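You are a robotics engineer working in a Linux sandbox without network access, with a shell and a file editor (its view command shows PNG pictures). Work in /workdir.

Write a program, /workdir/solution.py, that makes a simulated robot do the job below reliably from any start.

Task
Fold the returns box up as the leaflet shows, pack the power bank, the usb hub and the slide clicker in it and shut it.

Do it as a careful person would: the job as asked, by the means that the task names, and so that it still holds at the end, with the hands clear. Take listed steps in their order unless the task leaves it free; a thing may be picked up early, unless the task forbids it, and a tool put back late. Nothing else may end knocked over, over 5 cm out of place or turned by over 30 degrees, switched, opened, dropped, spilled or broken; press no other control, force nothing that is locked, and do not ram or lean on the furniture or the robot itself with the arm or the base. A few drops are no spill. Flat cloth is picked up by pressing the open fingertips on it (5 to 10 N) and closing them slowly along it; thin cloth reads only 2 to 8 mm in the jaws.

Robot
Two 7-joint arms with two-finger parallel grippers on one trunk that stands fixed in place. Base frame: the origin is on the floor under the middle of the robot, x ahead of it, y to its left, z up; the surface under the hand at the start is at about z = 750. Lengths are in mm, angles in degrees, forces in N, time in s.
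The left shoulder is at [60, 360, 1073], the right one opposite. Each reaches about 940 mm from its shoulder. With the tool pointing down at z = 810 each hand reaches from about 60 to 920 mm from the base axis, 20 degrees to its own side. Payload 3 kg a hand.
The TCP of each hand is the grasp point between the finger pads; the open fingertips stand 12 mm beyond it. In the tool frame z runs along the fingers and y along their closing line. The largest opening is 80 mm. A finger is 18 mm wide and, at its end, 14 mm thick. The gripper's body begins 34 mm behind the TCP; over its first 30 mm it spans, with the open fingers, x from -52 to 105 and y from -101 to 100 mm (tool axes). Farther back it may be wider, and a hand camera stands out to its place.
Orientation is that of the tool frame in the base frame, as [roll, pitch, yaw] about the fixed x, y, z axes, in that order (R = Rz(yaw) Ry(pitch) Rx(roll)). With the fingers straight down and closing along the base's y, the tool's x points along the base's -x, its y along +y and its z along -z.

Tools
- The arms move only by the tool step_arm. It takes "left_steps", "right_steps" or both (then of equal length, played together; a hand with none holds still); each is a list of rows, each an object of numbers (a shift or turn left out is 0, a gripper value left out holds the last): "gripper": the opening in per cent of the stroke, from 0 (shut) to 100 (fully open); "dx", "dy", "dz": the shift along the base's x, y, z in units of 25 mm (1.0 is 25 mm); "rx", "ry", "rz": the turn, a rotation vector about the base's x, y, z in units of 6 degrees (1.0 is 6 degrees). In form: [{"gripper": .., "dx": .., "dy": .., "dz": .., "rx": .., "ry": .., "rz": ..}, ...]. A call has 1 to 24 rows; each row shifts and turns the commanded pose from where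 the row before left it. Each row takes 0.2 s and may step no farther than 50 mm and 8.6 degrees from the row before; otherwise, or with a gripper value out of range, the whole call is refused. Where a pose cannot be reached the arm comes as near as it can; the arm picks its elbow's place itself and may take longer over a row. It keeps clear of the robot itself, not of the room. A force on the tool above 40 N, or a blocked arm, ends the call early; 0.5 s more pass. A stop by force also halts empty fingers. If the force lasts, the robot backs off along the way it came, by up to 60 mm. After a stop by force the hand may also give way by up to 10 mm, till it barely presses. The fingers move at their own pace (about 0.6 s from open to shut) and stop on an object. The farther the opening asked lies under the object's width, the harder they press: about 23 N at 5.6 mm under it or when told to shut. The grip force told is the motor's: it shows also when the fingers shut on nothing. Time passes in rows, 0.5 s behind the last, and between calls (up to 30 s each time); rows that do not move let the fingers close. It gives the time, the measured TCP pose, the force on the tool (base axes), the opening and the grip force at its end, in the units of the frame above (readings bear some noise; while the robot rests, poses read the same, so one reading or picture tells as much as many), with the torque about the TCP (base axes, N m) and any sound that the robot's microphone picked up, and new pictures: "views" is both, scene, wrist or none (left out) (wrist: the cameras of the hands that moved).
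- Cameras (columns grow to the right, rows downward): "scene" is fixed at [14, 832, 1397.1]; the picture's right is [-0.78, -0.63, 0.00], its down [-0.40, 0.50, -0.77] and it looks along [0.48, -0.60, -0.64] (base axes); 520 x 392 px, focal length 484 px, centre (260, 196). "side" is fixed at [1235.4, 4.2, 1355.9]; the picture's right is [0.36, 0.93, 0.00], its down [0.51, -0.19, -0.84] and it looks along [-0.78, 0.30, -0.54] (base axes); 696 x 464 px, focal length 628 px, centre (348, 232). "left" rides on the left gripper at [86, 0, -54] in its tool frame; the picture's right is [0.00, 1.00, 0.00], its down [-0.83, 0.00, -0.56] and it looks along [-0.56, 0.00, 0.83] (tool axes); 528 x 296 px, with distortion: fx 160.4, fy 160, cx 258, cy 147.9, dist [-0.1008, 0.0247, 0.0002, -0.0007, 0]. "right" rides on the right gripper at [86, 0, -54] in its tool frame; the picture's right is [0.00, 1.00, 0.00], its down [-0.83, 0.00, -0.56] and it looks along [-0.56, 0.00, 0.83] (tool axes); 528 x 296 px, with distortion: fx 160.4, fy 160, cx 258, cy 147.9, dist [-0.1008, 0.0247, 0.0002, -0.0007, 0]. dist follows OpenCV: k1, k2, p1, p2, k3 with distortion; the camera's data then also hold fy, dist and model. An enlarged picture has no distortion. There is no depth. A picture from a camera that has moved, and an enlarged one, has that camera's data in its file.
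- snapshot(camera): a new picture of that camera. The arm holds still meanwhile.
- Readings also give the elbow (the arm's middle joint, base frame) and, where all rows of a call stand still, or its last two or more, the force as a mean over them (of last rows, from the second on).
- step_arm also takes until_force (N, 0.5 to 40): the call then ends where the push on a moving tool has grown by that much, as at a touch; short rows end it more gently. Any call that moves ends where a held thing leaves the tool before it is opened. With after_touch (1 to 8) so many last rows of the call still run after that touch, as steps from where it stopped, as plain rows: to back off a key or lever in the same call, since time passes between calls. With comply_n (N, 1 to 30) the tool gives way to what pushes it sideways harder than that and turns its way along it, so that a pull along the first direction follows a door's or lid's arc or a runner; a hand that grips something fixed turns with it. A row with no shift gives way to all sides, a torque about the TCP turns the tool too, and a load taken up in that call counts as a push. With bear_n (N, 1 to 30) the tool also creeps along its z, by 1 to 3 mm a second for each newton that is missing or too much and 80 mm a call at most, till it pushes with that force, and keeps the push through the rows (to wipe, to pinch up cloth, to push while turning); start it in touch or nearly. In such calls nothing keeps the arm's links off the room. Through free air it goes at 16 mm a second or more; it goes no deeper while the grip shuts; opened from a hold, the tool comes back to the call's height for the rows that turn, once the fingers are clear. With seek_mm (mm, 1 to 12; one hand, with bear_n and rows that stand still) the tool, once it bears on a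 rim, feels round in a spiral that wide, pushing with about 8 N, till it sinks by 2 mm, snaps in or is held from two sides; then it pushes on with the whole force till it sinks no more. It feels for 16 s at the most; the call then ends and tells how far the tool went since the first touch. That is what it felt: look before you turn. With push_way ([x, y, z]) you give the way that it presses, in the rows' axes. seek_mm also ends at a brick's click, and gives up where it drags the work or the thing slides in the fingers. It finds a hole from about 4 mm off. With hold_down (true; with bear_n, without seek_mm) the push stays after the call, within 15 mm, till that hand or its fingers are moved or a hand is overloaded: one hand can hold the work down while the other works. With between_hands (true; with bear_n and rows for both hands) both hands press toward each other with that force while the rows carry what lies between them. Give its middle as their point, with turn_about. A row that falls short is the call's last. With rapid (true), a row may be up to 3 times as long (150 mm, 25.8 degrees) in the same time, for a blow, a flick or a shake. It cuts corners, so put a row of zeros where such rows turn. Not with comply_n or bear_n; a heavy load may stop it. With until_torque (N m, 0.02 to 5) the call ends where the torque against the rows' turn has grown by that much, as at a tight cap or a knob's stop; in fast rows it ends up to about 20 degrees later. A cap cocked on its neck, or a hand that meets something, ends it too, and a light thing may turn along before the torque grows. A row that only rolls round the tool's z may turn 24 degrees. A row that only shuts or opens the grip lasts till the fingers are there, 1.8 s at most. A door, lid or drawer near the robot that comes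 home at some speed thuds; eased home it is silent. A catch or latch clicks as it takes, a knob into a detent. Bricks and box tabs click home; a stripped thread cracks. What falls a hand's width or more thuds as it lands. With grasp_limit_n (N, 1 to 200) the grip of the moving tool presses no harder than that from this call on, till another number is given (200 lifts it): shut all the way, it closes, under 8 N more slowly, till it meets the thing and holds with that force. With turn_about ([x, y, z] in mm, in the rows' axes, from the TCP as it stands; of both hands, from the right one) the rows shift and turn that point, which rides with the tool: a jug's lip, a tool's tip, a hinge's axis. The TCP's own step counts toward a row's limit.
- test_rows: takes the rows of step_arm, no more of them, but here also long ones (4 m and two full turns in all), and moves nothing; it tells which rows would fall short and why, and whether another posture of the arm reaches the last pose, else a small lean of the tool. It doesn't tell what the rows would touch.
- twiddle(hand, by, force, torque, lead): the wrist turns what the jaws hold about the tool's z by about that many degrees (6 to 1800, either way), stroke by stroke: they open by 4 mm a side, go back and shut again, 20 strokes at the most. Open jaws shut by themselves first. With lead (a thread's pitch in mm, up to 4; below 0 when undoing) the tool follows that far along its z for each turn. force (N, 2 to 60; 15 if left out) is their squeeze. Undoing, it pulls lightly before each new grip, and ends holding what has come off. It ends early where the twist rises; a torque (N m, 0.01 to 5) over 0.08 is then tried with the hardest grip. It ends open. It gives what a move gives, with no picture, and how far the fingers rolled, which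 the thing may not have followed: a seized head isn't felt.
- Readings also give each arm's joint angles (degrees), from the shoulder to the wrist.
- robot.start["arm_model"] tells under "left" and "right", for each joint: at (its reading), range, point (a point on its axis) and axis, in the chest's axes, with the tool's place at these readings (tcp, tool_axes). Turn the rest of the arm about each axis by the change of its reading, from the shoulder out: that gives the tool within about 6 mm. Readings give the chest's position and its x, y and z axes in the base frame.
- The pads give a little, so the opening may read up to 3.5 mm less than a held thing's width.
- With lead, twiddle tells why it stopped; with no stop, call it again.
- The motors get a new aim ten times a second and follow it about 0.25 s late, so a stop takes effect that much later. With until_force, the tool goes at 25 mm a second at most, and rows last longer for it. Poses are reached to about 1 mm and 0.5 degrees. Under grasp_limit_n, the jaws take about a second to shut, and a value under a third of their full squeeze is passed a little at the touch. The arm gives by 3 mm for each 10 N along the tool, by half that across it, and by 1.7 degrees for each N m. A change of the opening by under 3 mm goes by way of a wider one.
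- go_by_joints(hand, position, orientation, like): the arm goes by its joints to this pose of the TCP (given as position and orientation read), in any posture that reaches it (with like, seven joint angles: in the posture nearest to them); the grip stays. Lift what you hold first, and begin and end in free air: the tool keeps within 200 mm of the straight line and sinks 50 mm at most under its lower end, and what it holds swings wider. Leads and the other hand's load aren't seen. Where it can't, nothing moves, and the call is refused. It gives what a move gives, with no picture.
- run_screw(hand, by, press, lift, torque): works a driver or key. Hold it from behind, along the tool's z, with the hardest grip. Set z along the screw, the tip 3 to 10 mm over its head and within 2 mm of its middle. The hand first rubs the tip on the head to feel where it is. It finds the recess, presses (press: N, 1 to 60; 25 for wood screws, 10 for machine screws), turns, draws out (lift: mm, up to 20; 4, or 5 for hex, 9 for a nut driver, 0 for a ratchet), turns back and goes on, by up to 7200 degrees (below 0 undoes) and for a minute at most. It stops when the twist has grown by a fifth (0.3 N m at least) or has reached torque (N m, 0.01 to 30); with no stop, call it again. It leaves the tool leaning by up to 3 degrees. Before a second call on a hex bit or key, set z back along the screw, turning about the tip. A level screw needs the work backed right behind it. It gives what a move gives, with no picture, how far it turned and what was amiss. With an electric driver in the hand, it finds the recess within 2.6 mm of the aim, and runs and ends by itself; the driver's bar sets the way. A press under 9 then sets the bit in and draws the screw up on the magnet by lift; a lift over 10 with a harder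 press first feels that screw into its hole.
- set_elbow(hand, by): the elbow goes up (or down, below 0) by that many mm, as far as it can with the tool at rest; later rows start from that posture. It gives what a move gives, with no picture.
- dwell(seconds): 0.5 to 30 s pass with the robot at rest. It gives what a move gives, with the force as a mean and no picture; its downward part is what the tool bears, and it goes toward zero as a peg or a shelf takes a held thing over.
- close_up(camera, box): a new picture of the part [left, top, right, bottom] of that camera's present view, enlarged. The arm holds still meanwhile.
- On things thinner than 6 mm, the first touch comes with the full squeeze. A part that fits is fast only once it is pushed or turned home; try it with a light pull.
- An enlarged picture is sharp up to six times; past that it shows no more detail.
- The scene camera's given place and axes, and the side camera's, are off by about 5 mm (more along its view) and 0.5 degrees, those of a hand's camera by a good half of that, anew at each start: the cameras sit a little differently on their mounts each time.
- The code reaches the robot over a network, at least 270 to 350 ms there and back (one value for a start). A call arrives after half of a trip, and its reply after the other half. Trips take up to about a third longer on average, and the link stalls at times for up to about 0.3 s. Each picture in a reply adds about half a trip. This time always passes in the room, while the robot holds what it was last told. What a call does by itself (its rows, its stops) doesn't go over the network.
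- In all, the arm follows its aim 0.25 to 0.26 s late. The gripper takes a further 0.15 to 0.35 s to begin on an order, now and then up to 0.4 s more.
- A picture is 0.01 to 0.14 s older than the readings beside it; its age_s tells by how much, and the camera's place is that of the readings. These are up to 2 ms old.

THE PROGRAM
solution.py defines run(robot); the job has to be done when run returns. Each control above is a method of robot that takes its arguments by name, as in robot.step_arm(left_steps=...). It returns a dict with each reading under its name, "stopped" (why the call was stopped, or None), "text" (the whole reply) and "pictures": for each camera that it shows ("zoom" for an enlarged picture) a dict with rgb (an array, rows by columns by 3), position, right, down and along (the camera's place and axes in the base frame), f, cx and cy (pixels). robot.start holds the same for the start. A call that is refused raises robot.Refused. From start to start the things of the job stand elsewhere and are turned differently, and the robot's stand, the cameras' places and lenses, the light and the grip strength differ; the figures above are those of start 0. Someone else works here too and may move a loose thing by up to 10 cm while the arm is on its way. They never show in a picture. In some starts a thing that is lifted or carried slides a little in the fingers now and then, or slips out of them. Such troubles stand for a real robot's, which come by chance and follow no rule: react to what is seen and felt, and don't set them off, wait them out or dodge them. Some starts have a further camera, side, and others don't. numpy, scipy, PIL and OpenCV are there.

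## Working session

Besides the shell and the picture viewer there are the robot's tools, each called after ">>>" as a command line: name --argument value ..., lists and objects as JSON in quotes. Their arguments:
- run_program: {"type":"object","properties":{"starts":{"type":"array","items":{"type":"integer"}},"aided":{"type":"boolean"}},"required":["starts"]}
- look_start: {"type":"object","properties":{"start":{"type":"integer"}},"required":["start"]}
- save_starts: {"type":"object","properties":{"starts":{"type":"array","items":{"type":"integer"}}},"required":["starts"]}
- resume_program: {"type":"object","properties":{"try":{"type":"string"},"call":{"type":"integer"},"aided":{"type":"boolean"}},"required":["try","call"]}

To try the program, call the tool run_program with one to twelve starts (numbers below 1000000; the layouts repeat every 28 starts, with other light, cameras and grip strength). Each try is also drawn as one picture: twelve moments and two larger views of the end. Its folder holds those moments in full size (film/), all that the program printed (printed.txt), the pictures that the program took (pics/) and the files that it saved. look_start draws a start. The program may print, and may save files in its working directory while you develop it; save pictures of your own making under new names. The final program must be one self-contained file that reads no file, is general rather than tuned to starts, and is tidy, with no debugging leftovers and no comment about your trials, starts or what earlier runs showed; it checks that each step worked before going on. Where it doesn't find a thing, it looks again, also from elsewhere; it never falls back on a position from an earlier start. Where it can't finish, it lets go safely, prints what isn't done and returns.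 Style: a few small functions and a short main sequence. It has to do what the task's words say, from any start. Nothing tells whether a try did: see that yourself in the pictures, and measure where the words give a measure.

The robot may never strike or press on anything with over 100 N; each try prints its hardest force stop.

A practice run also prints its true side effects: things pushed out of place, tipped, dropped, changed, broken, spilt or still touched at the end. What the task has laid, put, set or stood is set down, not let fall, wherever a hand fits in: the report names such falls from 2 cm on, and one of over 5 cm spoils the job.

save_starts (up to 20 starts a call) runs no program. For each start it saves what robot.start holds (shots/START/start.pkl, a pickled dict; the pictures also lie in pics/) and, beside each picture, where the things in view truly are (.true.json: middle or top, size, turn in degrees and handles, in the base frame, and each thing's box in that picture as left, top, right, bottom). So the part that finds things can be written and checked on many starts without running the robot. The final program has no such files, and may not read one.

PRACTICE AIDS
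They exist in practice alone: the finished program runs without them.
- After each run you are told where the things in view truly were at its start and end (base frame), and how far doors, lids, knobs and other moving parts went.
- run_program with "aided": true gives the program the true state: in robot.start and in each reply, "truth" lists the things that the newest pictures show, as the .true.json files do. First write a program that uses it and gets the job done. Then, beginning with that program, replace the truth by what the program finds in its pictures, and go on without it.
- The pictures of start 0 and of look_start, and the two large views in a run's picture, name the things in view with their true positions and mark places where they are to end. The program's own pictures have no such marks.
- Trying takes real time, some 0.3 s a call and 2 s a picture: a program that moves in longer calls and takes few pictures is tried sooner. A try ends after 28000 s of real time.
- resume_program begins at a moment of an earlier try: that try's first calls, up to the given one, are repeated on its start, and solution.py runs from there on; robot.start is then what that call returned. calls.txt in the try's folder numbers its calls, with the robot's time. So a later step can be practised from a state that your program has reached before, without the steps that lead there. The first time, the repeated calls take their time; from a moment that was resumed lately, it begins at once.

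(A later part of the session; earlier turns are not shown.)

>>> run_program --starts '[1048,1049,1053,1054,1055,1056,1057,1059,1060,1061,1062,1063]'

```text
start 1048: the program ran to its end; ended at 1368 s after 490 calls; force stops 0; side effects: none; picture: runs/080_start1048/film.png
truly, at the start (base frame, mm): returns box middle [679.0, 92.0, 751.0], turned -25.0 degrees; power bank middle [453.0, -178.0, 760.0], turned 38.0 degrees; returns box inside top [680.0, 93.0, 753.0], turned -25.0 degrees; usb hub middle [559.0, -164.0, 759.0], turned 69.0 degrees; slide clicker middle [711.0, -215.0, 760.0], turned 144.0 degrees; returns box left back ear middle [606.0, 237.0, 751.0], turned to 0.0 degrees (shut 90.0, open 0.0); returns box left side middle [564.0, 145.0, 751.0], turned to 0.0 degrees (shut 90.0, open 0.0); returns box left lid wing middle [658.0, 324.0, 751.0], turned to 0.0 degrees (shut 90.0, open 0.0); returns box back wall middle [722.0, 185.0, 751.0], turned to -0.0 degrees (shut 90.0, open 0.0); returns box left front ear middle [521.0, 52.0, 751.0], turned to -0.0 degrees (shut 90.0, open 0.0); returns box lid middle [762.0, 273.0, 751.0], turned to 0.0 degrees (shut 90.0, open 0.0); returns box front wall middle [636.0, -1.0, 751.0], turned to -0.0 degrees (shut 90.0, open 0.0); returns box wall top middle [624.0, -28.0, 751.0], turned to -0.0 degrees (shut 90.0, open 0.0); returns box lid flap middle [801.0, 357.0, 751.0], turned to 0.0 degrees (shut 90.0, open 0.0); returns box right back ear middle [837.0, 131.0, 751.0], turned to 0.0 degrees (shut 90.0, open 0.0); returns box inner wall middle [613.0, -53.0, 751.0], turned to -0.0 degrees (shut 90.0, open 0.0)
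truly, at the end (base frame, mm): returns box middle [487.0, -2.0, 751.0], turned -91.0 degrees; power bank middle [489.0, 60.0, 763.0], turned -91.0 degrees; returns box inside top [489.0, -2.0, 753.0], turned -91.0 degrees; usb hub middle [490.0, 2.0, 762.0], turned -1.0 degrees; slide clicker middle [488.0, -54.0, 763.0], turned 89.0 degrees; returns box right lid wing middle [489.0, -100.0, 784.0], turned to 87.9 degrees (shut 90.0, open 0.0); returns box right side middle [485.0, -104.0, 777.0], turned to 89.7 degrees (shut 90.0, open 0.0); returns box right front ear middle [412.0, -73.0, 777.0], turned to 89.6 degrees (shut 90.0, open 0.0); returns box right back ear middle [559.0, -77.0, 777.0], turned to 89.5 degrees (shut 90.0, open 0.0); returns box lid middle [494.0, -2.0, 803.0], turned to 91.8 degrees (shut 90.0, open 0.0); returns box wall top middle [413.0, -1.0, 803.0], turned to 86.0 degrees (shut 90.0, open 0.0); returns box lid flap middle [427.0, -1.0, 783.0], turned to 103.3 degrees (shut 90.0, open 0.0); returns box inner wall middle [417.0, -1.0, 778.0], turned to 93.2 degrees (shut 90.0, open 0.0); returns box front wall middle [410.0, -1.0, 777.0], turned to 89.4 degrees (shut 90.0, open 0.0)
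truly, parts that move: returns box left back ear turns from 90 (shut) to 0 (open) degrees: 0 at the start, -43.5 to 151 on the way, 89.6 at the end; returns box left side turns from 90 (shut) to 0 (open) degrees: 0 at the start, 0 to 150.4 on the way, 89.9 at the end; returns box left lid wing turns from 90 (shut) to 0 (open) degrees: 0 at the start, 0 to 94.8 on the way, 87.9 at the end; returns box back wall turns from 90 (shut) to 0 (open) degrees: -0 at the start, -0.8 to 40.6 on the way, 35.8 at the end; returns box left front ear turns from 90 (shut) to 0 (open) degrees: -0 at the start, -43.5 to 151.8 on the way, 89.6 at the end; returns box lid turns from 90 (shut) to 0 (open) degrees: 0 at the start, -0.1 to 91.8 on the way, 91.8 at the end; returns box front wall turns from 90 (shut) to 0 (open) degrees: -0 at the start, -1.4 to 90.5 on the way, 89.4 at the end; returns box wall top turns from 90 (shut) to 0 (open) degrees: -0 at the start, -0.2 to 98.1 on the way, 86 at the end
carry: stopped in row 7 (right hand): the held thing left the tool; the commanded pose is now the measured one
The box is folded up, packed and shut.

start 1049: the program ran to its end; ended at 1281 s after 452 calls; force stops 0; side effects: none; picture: runs/080_start1049/film.png
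truly, at the start (base frame, mm): returns box middle [676.0, 99.0, 751.0], turned -15.0 degrees; power bank middle [585.0, -346.0, 760.0], turned 158.0 degrees; returns box inside top [676.0, 101.0, 753.0], turned -15.0 degrees; usb hub middle [566.0, -217.0, 759.0], turned -44.0 degrees; slide clicker middle [706.0, -378.0, 760.0], turned 62.0 degrees; returns box back wall middle [701.0, 198.0, 751.0], turned to -0.0 degrees (shut 90.0, open 0.0); returns box left back ear middle [578.0, 229.0, 751.0], turned to 0.0 degrees (shut 90.0, open 0.0); returns box left side middle [552.0, 131.0, 751.0], turned to 0.0 degrees (shut 90.0, open 0.0); returns box lid middle [726.0, 292.0, 751.0], turned to 0.0 degrees (shut 90.0, open 0.0); returns box left lid wing middle [614.0, 324.0, 751.0], turned to 0.0 degrees (shut 90.0, open 0.0); returns box right back ear middle [824.0, 166.0, 751.0], turned to 0.0 degrees (shut 90.0, open 0.0); returns box front wall middle [650.0, 0.0, 751.0], turned to -0.0 degrees (shut 90.0, open 0.0); returns box left front ear middle [527.0, 32.0, 751.0], turned to -0.0 degrees (shut 90.0, open 0.0); returns box right side middle [799.0, 67.0, 751.0], turned to 0.0 degrees (shut 90.0, open 0.0); returns box right lid wing middle [839.0, 266.0, 751.0], turned to 0.0 degrees (shut 90.0, open 0.0); returns box wall top middle [643.0, -28.0, 751.0], turned to -0.0 degrees (shut 90.0, open 0.0)
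truly, at the end (base frame, mm): returns box middle [535.0, 4.0, 751.0], turned -88.0 degrees; power bank middle [535.0, 73.0, 763.0], turned 93.0 degrees; returns box inside top [536.0, 4.0, 753.0], turned -88.0 degrees; usb hub middle [537.0, 11.0, 762.0], turned -178.0 degrees; slide clicker middle [544.0, -47.0, 763.0], turned 92.0 degrees; returns box right lid wing middle [540.0, -94.0, 784.0], turned to 87.9 degrees (shut 90.0, open 0.0); returns box right side middle [539.0, -98.0, 777.0], turned to 89.5 degrees (shut 90.0, open 0.0); returns box right front ear middle [464.0, -71.0, 777.0], turned to 89.6 degrees (shut 90.0, open 0.0); returns box wall top middle [461.0, 1.0, 803.0], turned to 84.5 degrees (shut 90.0, open 0.0); returns box lid middle [539.0, 4.0, 803.0], turned to 88.9 degrees (shut 90.0, open 0.0); returns box right back ear middle [611.0, -66.0, 777.0], turned to 90.0 degrees (shut 90.0, open 0.0); returns box lid flap middle [473.0, 2.0, 783.0], turned to 103.3 degrees (shut 90.0, open 0.0); returns box inner wall middle [465.0, 1.0, 778.0], turned to 94.6 degrees (shut 90.0, open 0.0); returns box front wall middle [458.0, 1.0, 777.0], turned to 89.5 degrees (shut 90.0, open 0.0)
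truly, parts that move: returns box back wall turns from 90 (shut) to 0 (open) degrees: -0 at the start, -2 to 44 on the way, 38.7 at the end; returns box left back ear turns from 90 (shut) to 0 (open) degrees: 0 at the start, -29.6 to 151.3 on the way, 90 at the end; returns box left side turns from 90 (shut) to 0 (open) degrees: 0 at the start, 0 to 147.2 on the way, 89.6 at the end; returns box lid turns from 90 (shut) to 0 (open) degrees: 0 at the start, -0.4 to 88.9 on the way, 88.9 at the end; returns box left lid wing turns from 90 (shut) to 0 (open) degrees: 0 at the start, 0 to 98 on the way, 87.9 at the end; returns box right back ear turns from 90 (shut) to 0 (open) degrees: 0 at the start, -55.9 to 150.7 on the way, 90 at the end; returns box front wall turns from 90 (shut) to 0 (open) degrees: -0 at the start, -1 to 90.5 on the way, 89.5 at the end; returns box left front ear turns from 90 (shut) to 0 (open) degrees: -0 at the start, -29.7 to 152.1 on the way, 89.6 at the end
The box is folded up, packed and shut.

start 1053: the program ran to its end; ended at 1041 s after 367 calls; force stops 0; side effects: none; picture: runs/080_start1053/film.png
truly, at the start (base frame, mm): returns box middle [621.0, 165.0, 751.0], turned 25.0 degrees; power bank middle [887.0, -57.0, 760.0], turned -21.0 degrees; returns box inside top [620.0, 167.0, 753.0], turned 25.0 degrees; usb hub middle [468.0, -227.0, 759.0], turned -97.0 degrees; slide clicker middle [618.0, -130.0, 760.0], turned -143.0 degrees; returns box back wall middle [578.0, 258.0, 751.0], turned to -0.0 degrees (shut 90.0, open 0.0); returns box right back ear middle [694.0, 311.0, 751.0], turned to 0.0 degrees (shut 90.0, open 0.0); returns box lid middle [538.0, 346.0, 751.0], turned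 to -0.0 degrees (shut 90.0, open 0.0); returns box right lid wing middle [642.0, 398.0, 751.0], turned to 0.0 degrees (shut 90.0, open 0.0); returns box right side middle [737.0, 219.0, 751.0], turned to 0.0 degrees (shut 90.0, open 0.0); returns box left back ear middle [463.0, 205.0, 751.0], turned to 0.0 degrees (shut 90.0, open 0.0); returns box left front ear middle [549.0, 19.0, 751.0], turned to -0.0 degrees (shut 90.0, open 0.0); returns box left lid wing middle [431.0, 301.0, 751.0], turned to 0.0 degrees (shut 90.0, open 0.0); returns box lid flap middle [499.0, 430.0, 751.0], turned to -0.0 degrees (shut 90.0, open 0.0); returns box left side middle [506.0, 112.0, 751.0], turned to 0.0 degrees (shut 90.0, open 0.0); returns box front wall middle [664.0, 72.0, 751.0], turned to -0.0 degrees (shut 90.0, open 0.0)
truly, at the end (base frame, mm): returns box middle [532.0, 39.0, 751.0], turned 0.0 degrees; power bank middle [664.0, -330.0, 760.0], turned 0.0 degrees; returns box inside top [532.0, 41.0, 753.0], turned 0.0 degrees; usb hub middle [485.0, -329.0, 759.0], turned -90.0 degrees; slide clicker middle [574.0, -330.0, 760.0], turned -180.0 degrees; returns box lid flap middle [531.0, 252.0, 913.0], turned to 23.7 degrees (shut 90.0, open 0.0); returns box left lid wing middle [415.0, 204.0, 840.0], turned to 0.2 degrees (shut 90.0, open 0.0); returns box lid middle [531.0, 202.0, 837.0], turned to 16.1 degrees (shut 90.0, open 0.0)
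truly, parts that move: returns box back wall turns from 90 (shut) to 0 (open) degrees: -0 at the start, -1.2 to 36.6 on the way, 35.4 at the end; returns box right back ear turns from 90 (shut) to 0 (open) degrees: 0 at the start, -44.3 to 151.3 on the way, 89.5 at the end; returns box lid turns from 90 (shut) to 0 (open) degrees: -0 at the start, -0.1 to 37.2 on the way, 16.1 at the end; returns box right lid wing turns from 90 (shut) to 0 (open) degrees: 0 at the start, -0.1 to 38.2 on the way, 16.2 at the end; returns box right side turns from 90 (shut) to 0 (open) degrees: 0 at the start, 0 to 150.6 on the way, 89.9 at the end; returns box left back ear turns from 90 (shut) to 0 (open) degrees: 0 at the start, -49.7 to 150.7 on the way, 89.1 at the end; returns box left front ear turns from 90 (shut) to 0 (open) degrees: -0 at the start, -49.8 to 151.5 on the way, 89.6 at the end; returns box left lid wing turns from 90 (shut) to 0 (open) degrees: 0 at the start, 0 to 0.2 on the way, 0.2 at the end
fold_up: the box could not be rocked over
Not done: the box is not folded up, not packed, not shut.

start 1054: the program ran to its end; ended at 1344 s after 478 calls; force stops 0; side effects: none; picture: runs/080_start1054/film.png
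truly, at the start (base frame, mm): returns box middle [527.0, 183.0, 751.0], turned 20.0 degrees; power bank middle [440.0, -291.0, 760.0], turned 142.0 degrees; returns box inside top [526.0, 184.0, 753.0], turned 20.0 degrees; usb hub middle [376.0, 1.0, 759.0], turned -59.0 degrees; slide clicker middle [622.0, -92.0, 760.0], turned 89.0 degrees; returns box back wall middle [492.0, 279.0, 751.0], turned to -0.0 degrees (shut 90.0, open 0.0); returns box right back ear middle [612.0, 321.0, 751.0], turned to 0.0 degrees (shut 90.0, open 0.0); returns box right side middle [646.0, 226.0, 751.0], turned to 0.0 degrees (shut 90.0, open 0.0); returns box lid middle [459.0, 370.0, 751.0], turned to 0.0 degrees (shut 90.0, open 0.0); returns box right lid wing middle [568.0, 413.0, 751.0], turned to 0.0 degrees (shut 90.0, open 0.0); returns box left back ear middle [373.0, 236.0, 751.0], turned to 0.0 degrees (shut 90.0, open 0.0); returns box front wall middle [561.0, 87.0, 751.0], turned to -0.0 degrees (shut 90.0, open 0.0); returns box left side middle [407.0, 140.0, 751.0], turned to 0.0 degrees (shut 90.0, open 0.0); returns box right front ear middle [681.0, 129.0, 751.0], turned to -0.0 degrees (shut 90.0, open 0.0); returns box left lid wing middle [349.0, 334.0, 751.0], turned to 0.0 degrees (shut 90.0, open 0.0); returns box wall top middle [571.0, 59.0, 751.0], turned to -0.0 degrees (shut 90.0, open 0.0)
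truly, at the end (base frame, mm): returns box middle [433.0, 2.0, 751.0], turned -90.0 degrees; power bank middle [435.0, 67.0, 763.0], turned 89.0 degrees; returns box inside top [435.0, 2.0, 753.0], turned -90.0 degrees; usb hub middle [436.0, 7.0, 762.0], turned 180.0 degrees; slide clicker middle [436.0, -51.0, 763.0], turned 89.0 degrees; returns box right lid wing middle [435.0, -96.0, 783.0], turned to 87.9 degrees (shut 90.0, open 0.0); returns box right side middle [433.0, -100.0, 777.0], turned to 89.6 degrees (shut 90.0, open 0.0); returns box right back ear middle [506.0, -71.0, 777.0], turned to 90.0 degrees (shut 90.0, open 0.0); returns box right front ear middle [360.0, -71.0, 777.0], turned to 89.6 degrees (shut 90.0, open 0.0); returns box lid middle [438.0, 2.0, 803.0], turned to 89.2 degrees (shut 90.0, open 0.0); returns box wall top middle [360.0, 2.0, 803.0], turned to 85.8 degrees (shut 90.0, open 0.0); returns box lid flap middle [371.0, 2.0, 783.0], turned to 103.3 degrees (shut 90.0, open 0.0); returns box back wall middle [509.0, 2.0, 777.0], turned to 90.5 degrees (shut 90.0, open 0.0); returns box inner wall middle [363.0, 2.0, 778.0], turned to 93.4 degrees (shut 90.0, open 0.0)
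truly, parts that move: returns box back wall turns from 90 (shut) to 0 (open) degrees: -0 at the start, -2.3 to 90.5 on the way, 90.5 at the end; returns box right back ear turns from 90 (shut) to 0 (open) degrees: 0 at the start, -42.8 to 151.1 on the way, 90 at the end; returns box right side turns from 90 (shut) to 0 (open) degrees: 0 at the start, 0 to 150.2 on the way, 89.6 at the end; returns box lid turns from 90 (shut) to 0 (open) degrees: 0 at the start, -0.1 to 89.2 on the way, 89.2 at the end; returns box right lid wing turns from 90 (shut) to 0 (open) degrees: 0 at the start, -0.1 to 103.7 on the way, 87.9 at the end; returns box left back ear turns from 90 (shut) to 0 (open) degrees: 0 at the start, -45.8 to 151.2 on the way, 90 at the end; returns box front wall turns from 90 (shut) to 0 (open) degrees: -0 at the start, -1.9 to 90.5 on the way, 89.5 at the end; returns box left side turns from 90 (shut) to 0 (open) degrees: 0 at the start, 0 to 151 on the way, 89.9 at the end
The box is folded up, packed and shut.

start 1055: the program ran to its end; ended at 1415 s after 514 calls; force stops 0; side effects: none; picture: runs/080_start1055/film.png
truly, at the start (base frame, mm): returns box middle [464.0, 112.0, 751.0], turned 10.0 degrees; power bank middle [456.0, -196.0, 760.0], turned 117.0 degrees; returns box inside top [463.0, 114.0, 753.0], turned 10.0 degrees; usb hub middle [760.0, -119.0, 759.0], turned 177.0 degrees; slide clicker middle [549.0, -81.0, 760.0], turned -79.0 degrees; returns box right back ear middle [570.0, 235.0, 751.0], turned to 0.0 degrees (shut 90.0, open 0.0); returns box right lid wing middle [542.0, 332.0, 751.0], turned to 0.0 degrees (shut 90.0, open 0.0); leaflet middle [885.0, 238.0, 883.0], turned -87.0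 degrees; returns box right side middle [589.0, 135.0, 751.0], turned to 0.0 degrees (shut 90.0, open 0.0); returns box inner wall middle [493.0, -45.0, 751.0], turned to 0.0 degrees (shut 90.0, open 0.0); returns box back wall middle [445.0, 213.0, 751.0], turned to 0.0 degrees (shut 90.0, open 0.0); returns box wall top middle [487.0, -17.0, 751.0], turned to 0.0 degrees (shut 90.0, open 0.0); returns box lid middle [428.0, 308.0, 751.0], turned to 0.0 degrees (shut 90.0, open 0.0); returns box front wall middle [482.0, 12.0, 751.0], turned to -0.0 degrees (shut 90.0, open 0.0); returns box right front ear middle [607.0, 34.0, 751.0], turned to -0.0 degrees (shut 90.0, open 0.0); returns box left front ear middle [357.0, -11.0, 751.0], turned to -0.0 degrees (shut 90.0, open 0.0)
truly, at the end (base frame, mm): returns box middle [435.0, 5.0, 751.0], turned -90.0 degrees; power bank middle [440.0, 67.0, 763.0], turned 90.0 degrees; returns box inside top [436.0, 5.0, 753.0], turned -90.0 degrees; usb hub middle [442.0, 14.0, 762.0], turned -180.0 degrees; slide clicker middle [436.0, -45.0, 763.0], turned -91.0 degrees; returns box lid flap middle [587.0, 5.0, 917.0], turned to 104.3 degrees (shut 90.0, open 0.0); returns box right lid wing middle [566.0, -102.0, 858.0], turned to 58.7 degrees (shut 90.0, open 0.0); returns box lid middle [580.0, 5.0, 849.0], turned to 29.0 degrees (shut 90.0, open 0.0); returns box right side middle [434.0, -97.0, 777.0], turned to 88.8 degrees (shut 90.0, open 0.0); returns box wall top middle [361.0, 5.0, 803.0], turned to 84.7 degrees (shut 90.0, open 0.0); returns box right back ear middle [508.0, -68.0, 778.0], turned to 89.0 degrees (shut 90.0, open 0.0); returns box right front ear middle [361.0, -67.0, 778.0], turned to 89.7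 degrees (shut 90.0, open 0.0); returns box left lid wing middle [566.0, 112.0, 858.0], turned to 57.5 degrees (shut 90.0, open 0.0); returns box inner wall middle [365.0, 5.0, 778.0], turned to 94.4 degrees (shut 90.0, open 0.0); returns box front wall middle [358.0, 5.0, 777.0], turned to 89.5 degrees (shut 90.0, open 0.0); returns box back wall middle [531.0, 5.0, 767.0], turned to 37.7 degrees (shut 90.0, open 0.0)
truly, parts that move: returns box right back ear turns from 90 (shut) to 0 (open) degrees: 0 at the start, -51.4 to 150.4 on the way, 89 at the end; returns box right lid wing turns from 90 (shut) to 0 (open) degrees: 0 at the start, -0.1 to 100.4 on the way, 58.7 at the end; returns box right side turns from 90 (shut) to 0 (open) degrees: 0 at the start, 0 to 152.5 on the way, 88.8 at the end; returns box inner wall turns from 90 (shut) to 0 (open) degrees: 0 at the start, 0 to 111.2 on the way, 94.4 at the end; returns box back wall turns from 90 (shut) to 0 (open) degrees: 0 at the start, -1.8 to 83.6 on the way, 37.7 at the end; returns box wall top turns from 90 (shut) to 0 (open) degrees: 0 at the start, -0.2 to 97.6 on the way, 84.7 at the end; returns box lid turns from 90 (shut) to 0 (open) degrees: 0 at the start, -0.1 to 64.2 on the way, 29 at the end; returns box front wall turns from 90 (shut) to 0 (open) degrees: -0 at the start, -3.4 to 90.5 on the way, 89.5 at the end
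carry: stopped in row 7 (right hand): the held thing left the tool; the commanded pose is now the measured one
shut: the box is not to be seen as it should be
Not done: the box is not shut.

start 1056: the program ran to its end; ended at 1322 s after 469 calls; force stops 0; side effects: none; picture: runs/080_start1056/film.png
truly, at the start (base frame, mm): returns box middle [553.0, 96.0, 751.0], turned -22.0 degrees; power bank middle [474.0, -156.0, 760.0], turned -2.0 degrees; returns box inside top [553.0, 98.0, 753.0], turned -22.0 degrees; usb hub middle [615.0, -150.0, 759.0], turned 37.0 degrees; slide clicker middle [639.0, -270.0, 760.0], turned 14.0 degrees; returns box back wall middle [591.0, 191.0, 751.0], turned to -0.0 degrees (shut 90.0, open 0.0); returns box lid middle [628.0, 281.0, 751.0], turned to 0.0 degrees (shut 90.0, open 0.0); returns box right back ear middle [709.0, 143.0, 751.0], turned to 0.0 degrees (shut 90.0, open 0.0); returns box right lid wing middle [737.0, 240.0, 751.0], turned to 0.0 degrees (shut 90.0, open 0.0); returns box right side middle [670.0, 48.0, 751.0], turned to 0.0 degrees (shut 90.0, open 0.0); returns box lid flap middle [663.0, 366.0, 751.0], turned to 0.0 degrees (shut 90.0, open 0.0); returns box left back ear middle [474.0, 239.0, 751.0], turned to 0.0 degrees (shut 90.0, open 0.0); returns box left lid wing middle [522.0, 328.0, 751.0], turned to 0.0 degrees (shut 90.0, open 0.0); leaflet middle [923.0, 207.0, 883.0], turned -105.0 degrees; returns box left side middle [435.0, 145.0, 751.0], turned to 0.0 degrees (shut 90.0, open 0.0); returns box front wall middle [514.0, 2.0, 751.0], turned to -0.0 degrees (shut 90.0, open 0.0)
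truly, at the end (base frame, mm): returns box middle [490.0, -1.0, 751.0], turned -90.0 degrees; power bank middle [489.0, 64.0, 763.0], turned -90.0 degrees; returns box inside top [492.0, -1.0, 753.0], turned -90.0 degrees; usb hub middle [492.0, 5.0, 762.0], turned 0.0 degrees; slide clicker middle [490.0, -51.0, 763.0], turned -90.0 degrees; returns box right lid wing middle [491.0, -99.0, 784.0], turned to 87.9 degrees (shut 90.0, open 0.0); returns box right side middle [490.0, -103.0, 777.0], turned to 89.6 degrees (shut 90.0, open 0.0); returns box right front ear middle [417.0, -73.0, 777.0], turned to 89.6 degrees (shut 90.0, open 0.0); returns box wall top middle [417.0, -1.0, 803.0], turned to 84.9 degrees (shut 90.0, open 0.0); returns box right back ear middle [564.0, -74.0, 777.0], turned to 90.0 degrees (shut 90.0, open 0.0); returns box lid middle [495.0, -1.0, 803.0], turned to 88.9 degrees (shut 90.0, open 0.0); returns box lid flap middle [428.0, -1.0, 783.0], turned to 103.3 degrees (shut 90.0, open 0.0); returns box inner wall middle [421.0, -1.0, 778.0], turned to 94.3 degrees (shut 90.0, open 0.0); returns box front wall middle [414.0, -1.0, 777.0], turned to 89.5 degrees (shut 90.0, open 0.0)
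truly, parts that move: returns box back wall turns from 90 (shut) to 0 (open) degrees: -0 at the start, -2.1 to 43.7 on the way, 39.3 at the end; returns box lid turns from 90 (shut) to 0 (open) degrees: 0 at the start, -0.1 to 88.9 on the way, 88.9 at the end; returns box right back ear turns from 90 (shut) to 0 (open) degrees: 0 at the start, -39.4 to 150.3 on the way, 90 at the end; returns box right lid wing turns from 90 (shut) to 0 (open) degrees: 0 at the start, -0.1 to 101 on the way, 87.9 at the end; returns box right side turns from 90 (shut) to 0 (open) degrees: 0 at the start, 0 to 149.4 on the way, 89.6 at the end; returns box lid flap turns from 90 (shut) to 0 (open) degrees: 0 at the start, 0 to 172 on the way, 103.3 at the end; returns box left back ear turns from 90 (shut) to 0 (open) degrees: 0 at the start, -48.9 to 151 on the way, 90 at the end; returns box left lid wing turns from 90 (shut) to 0 (open) degrees: 0 at the start, 0 to 98.2 on the way, 87.9 at the end
The box is folded up, packed and shut.

start 1057: the program ran to its end; ended at 1391 s after 500 calls; force stops 0; side effects: none; picture: runs/080_start1057/film.png
truly, at the start (base frame, mm): returns box middle [572.0, 77.0, 751.0], turned -30.0 degrees; power bank middle [495.0, -182.0, 760.0], turned -177.0 degrees; returns box inside top [573.0, 78.0, 753.0], turned -30.0 degrees; usb hub middle [761.0, -2.0, 759.0], turned 80.0 degrees; slide clicker middle [568.0, -214.0, 760.0], turned 8.0 degrees; returns box inner wall middle [493.0, -62.0, 751.0], turned to -0.0 degrees (shut 90.0, open 0.0); returns box wall top middle [507.0, -38.0, 751.0], turned to -0.0 degrees (shut 90.0, open 0.0); returns box right front ear middle [632.0, -75.0, 751.0], turned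 to -0.0 degrees (shut 90.0, open 0.0); returns box front wall middle [521.0, -12.0, 751.0], turned to -0.0 degrees (shut 90.0, open 0.0); returns box left back ear middle [511.0, 228.0, 751.0], turned to 0.0 degrees (shut 90.0, open 0.0); returns box left lid wing middle [570.0, 310.0, 751.0], turned to 0.0 degrees (shut 90.0, open 0.0); returns box left side middle [461.0, 139.0, 751.0], turned to 0.0 degrees (shut 90.0, open 0.0); returns box back wall middle [622.0, 166.0, 751.0], turned to -0.0 degrees (shut 90.0, open 0.0); returns box lid middle [670.0, 250.0, 751.0], turned to 0.0 degrees (shut 90.0, open 0.0); returns box left front ear middle [411.0, 50.0, 751.0], turned to -0.0 degrees (shut 90.0, open 0.0); returns box right side middle [682.0, 14.0, 751.0], turned to 0.0 degrees (shut 90.0, open 0.0)
truly, at the end (base frame, mm): returns box middle [537.0, 0.0, 751.0], turned -91.0 degrees; power bank middle [539.0, 64.0, 763.0], turned 88.0 degrees; returns box inside top [538.0, 0.0, 753.0], turned -91.0 degrees; usb hub middle [539.0, 5.0, 762.0], turned -2.0 degrees; slide clicker middle [538.0, -53.0, 763.0], turned -91.0 degrees; returns box right lid wing middle [537.0, -97.0, 783.0], turned to 87.9 degrees (shut 90.0, open 0.0); returns box right side middle [535.0, -101.0, 777.0], turned to 89.7 degrees (shut 90.0, open 0.0); returns box right front ear middle [462.0, -71.0, 777.0], turned to 89.6 degrees (shut 90.0, open 0.0); returns box wall top middle [463.0, 1.0, 803.0], turned to 84.7 degrees (shut 90.0, open 0.0); returns box lid middle [541.0, 0.0, 803.0], turned to 89.5 degrees (shut 90.0, open 0.0); returns box right back ear middle [609.0, -74.0, 777.0], turned to 90.0 degrees (shut 90.0, open 0.0); returns box lid flap middle [475.0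, 1.0, 782.0], turned to 103.3 degrees (shut 90.0, open 0.0); returns box inner wall middle [467.0, 1.0, 778.0], turned to 94.4 degrees (shut 90.0, open 0.0); returns box front wall middle [460.0, 1.0, 777.0], turned to 89.5 degrees (shut 90.0, open 0.0)
truly, parts that move: returns box inner wall turns from 90 (shut) to 0 (open) degrees: -0 at the start, -0 to 110.8 on the way, 94.4 at the end; returns box wall top turns from 90 (shut) to 0 (open) degrees: -0 at the start, -0.2 to 97.6 on the way, 84.7 at the end; returns box right front ear turns from 90 (shut) to 0 (open) degrees: -0 at the start, -41.9 to 151.5 on the way, 89.6 at the end; returns box front wall turns from 90 (shut) to 0 (open) degrees: -0 at the start, -0.5 to 90.5 on the way, 89.5 at the end; returns box left back ear turns from 90 (shut) to 0 (open) degrees: 0 at the start, -49.7 to 151.5 on the way, 90 at the end; returns box left lid wing turns from 90 (shut) to 0 (open) degrees: 0 at the start, 0 to 106 on the way, 88 at the end; returns box left side turns from 90 (shut) to 0 (open) degrees: 0 at the start, 0 to 152.1 on the way, 90 at the end; returns box back wall turns from 90 (shut) to 0 (open) degrees: -0 at the start, -0.4 to 43.7 on the way, 38.5 at the end
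carry: stopped in row 11 (right hand): the held thing left the tool; the commanded pose is now the measured one
The box is folded up, packed and shut.

start 1059: the program ran to its end; ended at 1486 s after 532 calls; force stops 0; side effects: none; picture: runs/080_start1059/film.png
truly, at the start (base frame, mm): returns box middle [585.0, 135.0, 751.0], turned 11.0 degrees; power bank middle [499.0, -226.0, 760.0], turned 96.0 degrees; returns box inside top [585.0, 137.0, 753.0], turned 11.0 degrees; usb hub middle [627.0, -144.0, 759.0], turned -26.0 degrees; slide clicker middle [814.0, -117.0, 760.0], turned -57.0 degrees; returns box back wall middle [565.0, 235.0, 751.0], turned to -0.0 degrees (shut 90.0, open 0.0); returns box left back ear middle [441.0, 210.0, 751.0], turned to 0.0 degrees (shut 90.0, open 0.0); returns box left side middle [460.0, 110.0, 751.0], turned to 0.0 degrees (shut 90.0, open 0.0); returns box lid middle [546.0, 330.0, 751.0], turned to 0.0 degrees (shut 90.0, open 0.0); returns box right back ear middle [690.0, 259.0, 751.0], turned to 0.0 degrees (shut 90.0, open 0.0); returns box right side middle [710.0, 160.0, 751.0], turned to 0.0 degrees (shut 90.0, open 0.0); returns box front wall middle [605.0, 35.0, 751.0], turned to -0.0 degrees (shut 90.0, open 0.0); returns box left lid wing middle [432.0, 311.0, 751.0], turned to 0.0 degrees (shut 90.0, open 0.0); returns box wall top middle [610.0, 6.0, 751.0], turned to -0.0 degrees (shut 90.0, open 0.0); returns box left front ear middle [480.0, 10.0, 751.0], turned to -0.0 degrees (shut 90.0, open 0.0); returns box right lid wing middle [660.0, 356.0, 751.0], turned to 0.0 degrees (shut 90.0, open 0.0)
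truly, at the end (base frame, mm): returns box middle [536.0, 1.0, 751.0], turned -89.0 degrees; power bank middle [540.0, 69.0, 763.0], turned 89.0 degrees; returns box inside top [538.0, 1.0, 753.0], turned -89.0 degrees; usb hub middle [541.0, 7.0, 762.0], turned 0.0 degrees; slide clicker middle [538.0, -52.0, 763.0], turned -91.0 degrees; returns box right lid wing middle [539.0, -97.0, 784.0], turned to 87.8 degrees (shut 90.0, open 0.0); returns box right side middle [537.0, -101.0, 777.0], turned to 89.2 degrees (shut 90.0, open 0.0); returns box right front ear middle [463.0, -73.0, 777.0], turned to 89.6 degrees (shut 90.0, open 0.0); returns box wall top middle [463.0, 0.0, 803.0], turned to 85.9 degrees (shut 90.0, open 0.0); returns box lid middle [541.0, 1.0, 803.0], turned to 89.5 degrees (shut 90.0, open 0.0); returns box right back ear middle [610.0, -72.0, 777.0], turned to 90.2 degrees (shut 90.0, open 0.0); returns box lid flap middle [474.0, 0.0, 783.0], turned to 103.3 degrees (shut 90.0, open 0.0); returns box inner wall middle [466.0, 0.0, 778.0], turned to 93.3 degrees (shut 90.0, open 0.0); returns box front wall middle [459.0, 0.0, 777.0], turned to 89.4 degrees (shut 90.0, open 0.0)
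truly, parts that move: returns box back wall turns from 90 (shut) to 0 (open) degrees: -0 at the start, -1.1 to 44 on the way, 38.3 at the end; returns box left back ear turns from 90 (shut) to 0 (open) degrees: 0 at the start, -52.3 to 150.9 on the way, 90 at the end; returns box left side turns from 90 (shut) to 0 (open) degrees: 0 at the start, 0 to 152.8 on the way, 89.9 at the end; returns box lid turns from 90 (shut) to 0 (open) degrees: 0 at the start, -0.1 to 89.5 on the way, 89.5 at the end; returns box right back ear turns from 90 (shut) to 0 (open) degrees: 0 at the start, -43.9 to 151 on the way, 90.2 at the end; returns box right side turns from 90 (shut) to 0 (open) degrees: 0 at the start, 0 to 150.5 on the way, 89.2 at the end; returns box front wall turns from 90 (shut) to 0 (open) degrees: -0 at the start, -0.3 to 90.5 on the way, 89.4 at the end; returns box left lid wing turns from 90 (shut) to 0 (open) degrees: 0 at the start, 0 to 101.5 on the way, 88 at the end
carry: stopped in row 8 (right hand): the held thing left the tool; the commanded pose is now the measured one
carry: stopped in row 8 (right hand): the held thing left the tool; the commanded pose is now the measured one
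carry: stopped in row 10 (right hand): the held thing left the tool; the commanded pose is now the measured one
The box is folded up, packed and shut.

start 1060: the program ran to its end; ended at 1326 s after 484 calls; force stops 0; side effects: none; picture: runs/080_start1060/film.png
truly, at the start (base frame, mm): returns box middle [517.0, 209.0, 751.0], turned -1.0 degrees; power bank middle [454.0, -59.0, 760.0], turned -23.0 degrees; returns box inside top [517.0, 211.0, 753.0], turned -1.0 degrees; usb hub middle [738.0, -119.0, 759.0], turned -50.0 degrees; slide clicker middle [552.0, -175.0, 760.0], turned 75.0 degrees; returns box back wall middle [520.0, 311.0, 751.0], turned to -0.0 degrees (shut 90.0, open 0.0); returns box left back ear middle [393.0, 314.0, 751.0], turned to 0.0 degrees (shut 90.0, open 0.0); returns box left side middle [390.0, 212.0, 751.0], turned to 0.0 degrees (shut 90.0, open 0.0); returns box lid middle [522.0, 408.0, 751.0], turned to 0.0 degrees (shut 90.0, open 0.0); returns box left lid wing middle [406.0, 415.0, 751.0], turned to 0.0 degrees (shut 90.0, open 0.0); returns box right back ear middle [647.0, 308.0, 751.0], turned to 0.0 degrees (shut 90.0, open 0.0); returns box front wall middle [514.0, 107.0, 751.0], turned to -0.0 degrees (shut 90.0, open 0.0); returns box right side middle [644.0, 206.0, 751.0], turned to 0.0 degrees (shut 90.0, open 0.0); returns box left front ear middle [388.0, 110.0, 751.0], turned to -0.0 degrees (shut 90.0, open 0.0); returns box wall top middle [514.0, 78.0, 751.0], turned to -0.0 degrees (shut 90.0, open 0.0); returns box right lid wing middle [639.0, 409.0, 751.0], turned to 0.0 degrees (shut 90.0, open 0.0)
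truly, at the end (base frame, mm): returns box middle [435.0, 4.0, 751.0], turned -89.0 degrees; power bank middle [440.0, 68.0, 763.0], turned -90.0 degrees; returns box inside top [437.0, 4.0, 753.0], turned -89.0 degrees; usb hub middle [443.0, 7.0, 762.0], turned -179.0 degrees; slide clicker middle [437.0, -51.0, 763.0], turned 90.0 degrees; returns box right lid wing middle [440.0, -94.0, 783.0], turned to 87.9 degrees (shut 90.0, open 0.0); returns box right side middle [437.0, -98.0, 777.0], turned to 89.7 degrees (shut 90.0, open 0.0); returns box right back ear middle [510.0, -68.0, 777.0], turned to 89.5 degrees (shut 90.0, open 0.0); returns box right front ear middle [363.0, -70.0, 777.0], turned to 89.6 degrees (shut 90.0, open 0.0); returns box lid middle [441.0, 4.0, 803.0], turned to 91.4 degrees (shut 90.0, open 0.0); returns box wall top middle [362.0, 2.0, 803.0], turned to 83.6 degrees (shut 90.0, open 0.0); returns box lid flap middle [375.0, 3.0, 782.0], turned to 103.3 degrees (shut 90.0, open 0.0)
truly, parts that move: returns box back wall turns from 90 (shut) to 0 (open) degrees: -0 at the start, -2.1 to 86.6 on the way, 86.6 at the end; returns box left back ear turns from 90 (shut) to 0 (open) degrees: 0 at the start, -54.5 to 151 on the way, 89.6 at the end; returns box left side turns from 90 (shut) to 0 (open) degrees: 0 at the start, -0.1 to 153.4 on the way, 90 at the end; returns box lid turns from 90 (shut) to 0 (open) degrees: 0 at the start, -0.1 to 91.5 on the way, 91.4 at the end; returns box left lid wing turns from 90 (shut) to 0 (open) degrees: 0 at the start, 0 to 102.4 on the way, 88 at the end; returns box right back ear turns from 90 (shut) to 0 (open) degrees: 0 at the start, -40.8 to 150.4 on the way, 89.5 at the end; returns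 box front wall turns from 90 (shut) to 0 (open) degrees: -0 at the start, -1.2 to 90.5 on the way, 89.5 at the end; returns box right side turns from 90 (shut) to 0 (open) degrees: 0 at the start, 0 to 149.7 on the way, 89.7 at the end
The box is folded up, packed and shut.

start 1061: the program ran to its end; ended at 1388 s after 491 calls; force stops 0; side effects: none; picture: runs/080_start1061/film.png
truly, at the start (base frame, mm): returns box middle [696.0, 160.0, 751.0], turned -4.0 degrees; power bank middle [496.0, -156.0, 760.0], turned 93.0 degrees; returns box inside top [696.0, 162.0, 753.0], turned -4.0 degrees; usb hub middle [600.0, -107.0, 759.0], turned 64.0 degrees; slide clicker middle [767.0, -113.0, 760.0], turned -3.0 degrees; returns box left back ear middle [576.0, 270.0, 751.0], turned to 0.0 degrees (shut 90.0, open 0.0); returns box left side middle [569.0, 169.0, 751.0], turned to 0.0 degrees (shut 90.0, open 0.0); returns box left lid wing middle [593.0, 370.0, 751.0], turned to 0.0 degrees (shut 90.0, open 0.0); returns box left front ear middle [563.0, 66.0, 751.0], turned to -0.0 degrees (shut 90.0, open 0.0); returns box back wall middle [703.0, 262.0, 751.0], turned to -0.0 degrees (shut 90.0, open 0.0); returns box lid middle [709.0, 359.0, 751.0], turned to 0.0 degrees (shut 90.0, open 0.0); returns box front wall middle [689.0, 58.0, 751.0], turned to -0.0 degrees (shut 90.0, open 0.0); returns box wall top middle [688.0, 29.0, 751.0], turned to -0.0 degrees (shut 90.0, open 0.0); returns box inner wall middle [686.0, 1.0, 751.0], turned to -0.0 degrees (shut 90.0, open 0.0); returns box lid flap middle [716.0, 451.0, 751.0], turned to 0.0 degrees (shut 90.0, open 0.0); returns box right back ear middle [830.0, 253.0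, 751.0], turned to 0.0 degrees (shut 90.0, open 0.0)
truly, at the end (base frame, mm): returns box middle [541.0, -1.0, 751.0], turned -89.0 degrees; power bank middle [540.0, 63.0, 763.0], turned 92.0 degrees; returns box inside top [543.0, -1.0, 753.0], turned -89.0 degrees; usb hub middle [542.0, 5.0, 762.0], turned 1.0 degrees; slide clicker middle [545.0, -54.0, 763.0], turned -89.0 degrees; returns box right lid wing middle [544.0, -99.0, 783.0], turned to 87.8 degrees (shut 90.0, open 0.0); returns box right side middle [543.0, -103.0, 777.0], turned to 89.2 degrees (shut 90.0, open 0.0); returns box right front ear middle [469.0, -75.0, 777.0], turned to 89.6 degrees (shut 90.0, open 0.0); returns box wall top middle [467.0, -3.0, 803.0], turned to 84.2 degrees (shut 90.0, open 0.0); returns box lid middle [545.0, -1.0, 802.0], turned to 89.6 degrees (shut 90.0, open 0.0); returns box right back ear middle [616.0, -73.0, 777.0], turned to 90.0 degrees (shut 90.0, open 0.0); returns box lid flap middle [479.0, -2.0, 782.0], turned to 103.3 degrees (shut 90.0, open 0.0); returns box inner wall middle [471.0, -3.0, 778.0], turned to 94.9 degrees (shut 90.0, open 0.0); returns box front wall middle [464.0, -3.0, 777.0], turned to 89.5 degrees (shut 90.0, open 0.0)
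truly, parts that move: returns box left back ear turns from 90 (shut) to 0 (open) degrees: 0 at the start, -38.9 to 151.1 on the way, 90 at the end; returns box left side turns from 90 (shut) to 0 (open) degrees: 0 at the start, 0 to 149.3 on the way, 89.6 at the end; returns box left lid wing turns from 90 (shut) to 0 (open) degrees: 0 at the start, 0 to 98.3 on the way, 87.9 at the end; returns box left front ear turns from 90 (shut) to 0 (open) degrees: -0 at the start, -39 to 151.3 on the way, 89.6 at the end; returns box back wall turns from 90 (shut) to 0 (open) degrees: -0 at the start, -1.3 to 43.8 on the way, 38.4 at the end; returns box lid turns from 90 (shut) to 0 (open) degrees: 0 at the start, -0.1 to 89.6 on the way, 89.6 at the end; returns box front wall turns from 90 (shut) to 0 (open) degrees: -0 at the start, -1 to 90.5 on the way, 89.5 at the end; returns box wall top turns from 90 (shut) to 0 (open) degrees: -0 at the start, -0.2 to 97.4 on the way, 84.2 at the end
The box is folded up, packed and shut.

start 1062: the program ran to its end; ended at 1314 s after 468 calls; force stops 0; side effects: none; picture: runs/080_start1062/film.png
truly, at the start (base frame, mm): returns box middle [570.0, 178.0, 751.0], turned 9.0 degrees; power bank middle [748.0, -195.0, 760.0], turned 5.0 degrees; returns box inside top [569.0, 180.0, 753.0], turned 9.0 degrees; usb hub middle [556.0, -276.0, 759.0], turned 86.0 degrees; slide clicker middle [556.0, -96.0, 760.0], turned 58.0 degrees; returns box back wall middle [554.0, 279.0, 751.0], turned to -0.0 degrees (shut 90.0, open 0.0); returns box lid middle [539.0, 375.0, 751.0], turned to 0.0 degrees (shut 90.0, open 0.0); returns box right back ear middle [679.0, 298.0, 751.0], turned to 0.0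 degrees (shut 90.0, open 0.0); returns box left back ear middle [428.0, 260.0, 751.0], turned to 0.0 degrees (shut 90.0, open 0.0); returns box right side middle [695.0, 198.0, 751.0], turned to 0.0 degrees (shut 90.0, open 0.0); returns box right lid wing middle [654.0, 396.0, 751.0], turned to 0.0 degrees (shut 90.0, open 0.0); returns box left side middle [444.0, 159.0, 751.0], turned to 0.0 degrees (shut 90.0, open 0.0); returns box left lid wing middle [423.0, 361.0, 751.0], turned to 0.0 degrees (shut 90.0, open 0.0); returns box front wall middle [585.0, 77.0, 751.0], turned to -0.0 degrees (shut 90.0, open 0.0); returns box lid flap middle [525.0, 467.0, 751.0], turned to 0.0 degrees (shut 90.0, open 0.0); returns box wall top middle [590.0, 49.0, 751.0], turned to -0.0 degrees (shut 90.0, open 0.0)
truly, at the end (base frame, mm): returns box middle [534.0, -4.0, 751.0], turned -89.0 degrees; power bank middle [536.0, 65.0, 763.0], turned -90.0 degrees; returns box inside top [536.0, -4.0, 753.0], turned -89.0 degrees; usb hub middle [532.0, 7.0, 762.0], turned 0.0 degrees; slide clicker middle [539.0, -57.0, 763.0], turned 90.0 degrees; returns box right lid wing middle [540.0, -101.0, 783.0], turned to 87.9 degrees (shut 90.0, open 0.0); returns box right side middle [536.0, -105.0, 777.0], turned to 89.7 degrees (shut 90.0, open 0.0); returns box right front ear middle [462.0, -77.0, 777.0], turned to 89.6 degrees (shut 90.0, open 0.0); returns box wall top middle [461.0, -5.0, 803.0], turned to 85.6 degrees (shut 90.0, open 0.0); returns box lid middle [541.0, -4.0, 803.0], turned to 92.1 degrees (shut 90.0, open 0.0); returns box right back ear middle [609.0, -76.0, 777.0], turned to 89.5 degrees (shut 90.0, open 0.0); returns box lid flap middle [475.0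, -5.0, 782.0], turned to 103.3 degrees (shut 90.0, open 0.0); returns box inner wall middle [465.0, -5.0, 778.0], turned to 93.6 degrees (shut 90.0, open 0.0); returns box front wall middle [457.0, -5.0, 777.0], turned to 89.5 degrees (shut 90.0, open 0.0)
truly, parts that move: returns box back wall turns from 90 (shut) to 0 (open) degrees: -0 at the start, -1.1 to 39.7 on the way, 33.8 at the end; returns box lid turns from 90 (shut) to 0 (open) degrees: 0 at the start, -0.1 to 92.1 on the way, 92.1 at the end; returns box right back ear turns from 90 (shut) to 0 (open) degrees: 0 at the start, -39.1 to 150.3 on the way, 89.5 at the end; returns box left back ear turns from 90 (shut) to 0 (open) degrees: 0 at the start, -31.1 to 151.4 on the way, 89.4 at the end; returns box right side turns from 90 (shut) to 0 (open) degrees: 0 at the start, 0 to 149.3 on the way, 89.7 at the end; returns box right lid wing turns from 90 (shut) to 0 (open) degrees: 0 at the start, -0.1 to 105.4 on the way, 87.9 at the end; returns box left side turns from 90 (shut) to 0 (open) degrees: 0 at the start, 0 to 147.5 on the way, 89.4 at the end; returns box left lid wing turns from 90 (shut) to 0 (open) degrees: 0 at the start, 0 to 100.6 on the way, 87.9 at the end
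The box is folded up, packed and shut.

start 1063: the program ran to its end; ended at 1385 s after 498 calls; force stops 0; side effects: none; picture: runs/080_start1063/film.png
truly, at the start (base frame, mm): returns box middle [568.0, 173.0, 751.0], turned 18.0 degrees; power bank middle [525.0, -84.0, 760.0], turned 13.0 degrees; returns box inside top [567.0, 174.0, 753.0], turned 18.0 degrees; usb hub middle [836.0, -21.0, 759.0], turned 110.0 degrees; slide clicker middle [683.0, -94.0, 760.0], turned -177.0 degrees; returns box back wall middle [535.0, 270.0, 751.0], turned to -0.0 degrees (shut 90.0, open 0.0); returns box left back ear middle [415.0, 229.0, 751.0], turned to 0.0 degrees (shut 90.0, open 0.0); returns box left side middle [447.0, 132.0, 751.0], turned to 0.0 degrees (shut 90.0, open 0.0); returns box lid middle [505.0, 362.0, 751.0], turned to -0.0 degrees (shut 90.0, open 0.0); returns box right back ear middle [656.0, 309.0, 751.0], turned to 0.0 degrees (shut 90.0, open 0.0); returns box right side middle [688.0, 213.0, 751.0], turned to 0.0 degrees (shut 90.0, open 0.0); returns box front wall middle [600.0, 75.0, 751.0], turned to -0.0 degrees (shut 90.0, open 0.0); returns box left lid wing middle [393.0, 328.0, 751.0], turned to 0.0 degrees (shut 90.0, open 0.0); returns box wall top middle [609.0, 48.0, 751.0], turned to -0.0 degrees (shut 90.0, open 0.0); returns box left front ear middle [479.0, 35.0, 751.0], turned to -0.0 degrees (shut 90.0, open 0.0); returns box right lid wing middle [614.0, 401.0, 751.0], turned to 0.0 degrees (shut 90.0, open 0.0)
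truly, at the end (base frame, mm): returns box middle [538.0, -1.0, 751.0], turned -89.0 degrees; power bank middle [543.0, 65.0, 763.0], turned -90.0 degrees; returns box inside top [540.0, -1.0, 753.0], turned -89.0 degrees; usb hub middle [539.0, 6.0, 762.0], turned 0.0 degrees; slide clicker middle [543.0, -53.0, 763.0], turned 90.0 degrees; returns box right lid wing middle [541.0, -98.0, 783.0], turned to 87.8 degrees (shut 90.0, open 0.0); returns box right side middle [540.0, -102.0, 777.0], turned to 89.3 degrees (shut 90.0, open 0.0); returns box right front ear middle [466.0, -74.0, 777.0], turned to 89.6 degrees (shut 90.0, open 0.0); returns box wall top middle [464.0, -2.0, 803.0], turned to 85.7 degrees (shut 90.0, open 0.0); returns box lid middle [542.0, 0.0, 803.0], turned to 89.4 degrees (shut 90.0, open 0.0); returns box right back ear middle [612.0, -73.0, 777.0], turned to 90.0 degrees (shut 90.0, open 0.0); returns box lid flap middle [476.0, -2.0, 782.0], turned to 103.3 degrees (shut 90.0, open 0.0); returns box inner wall middle [468.0, -2.0, 778.0], turned to 93.5 degrees (shut 90.0, open 0.0); returns box front wall middle [461.0, -2.0, 777.0], turned to 89.4 degrees (shut 90.0, open 0.0)
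truly, parts that move: returns box back wall turns from 90 (shut) to 0 (open) degrees: -0 at the start, -0.8 to 43.8 on the way, 38.8 at the end; returns box left back ear turns from 90 (shut) to 0 (open) degrees: 0 at the start, -50.7 to 150.9 on the way, 90 at the end; returns box left side turns from 90 (shut) to 0 (open) degrees: 0 at the start, 0 to 152.3 on the way, 89.6 at the end; returns box lid turns from 90 (shut) to 0 (open) degrees: -0 at the start, -0.1 to 89.4 on the way, 89.4 at the end; returns box right back ear turns from 90 (shut) to 0 (open) degrees: 0 at the start, -40.1 to 151.3 on the way, 90 at the end; returns box right side turns from 90 (shut) to 0 (open) degrees: 0 at the start, 0 to 149.5 on the way, 89.3 at the end; returns box front wall turns from 90 (shut) to 0 (open) degrees: -0 at the start, -0.7 to 90.5 on the way, 89.4 at the end; returns box left lid wing turns from 90 (shut) to 0 (open) degrees: 0 at the start, 0 to 101.4 on the way, 87.9 at the end
The box is folded up, packed and shut.
```

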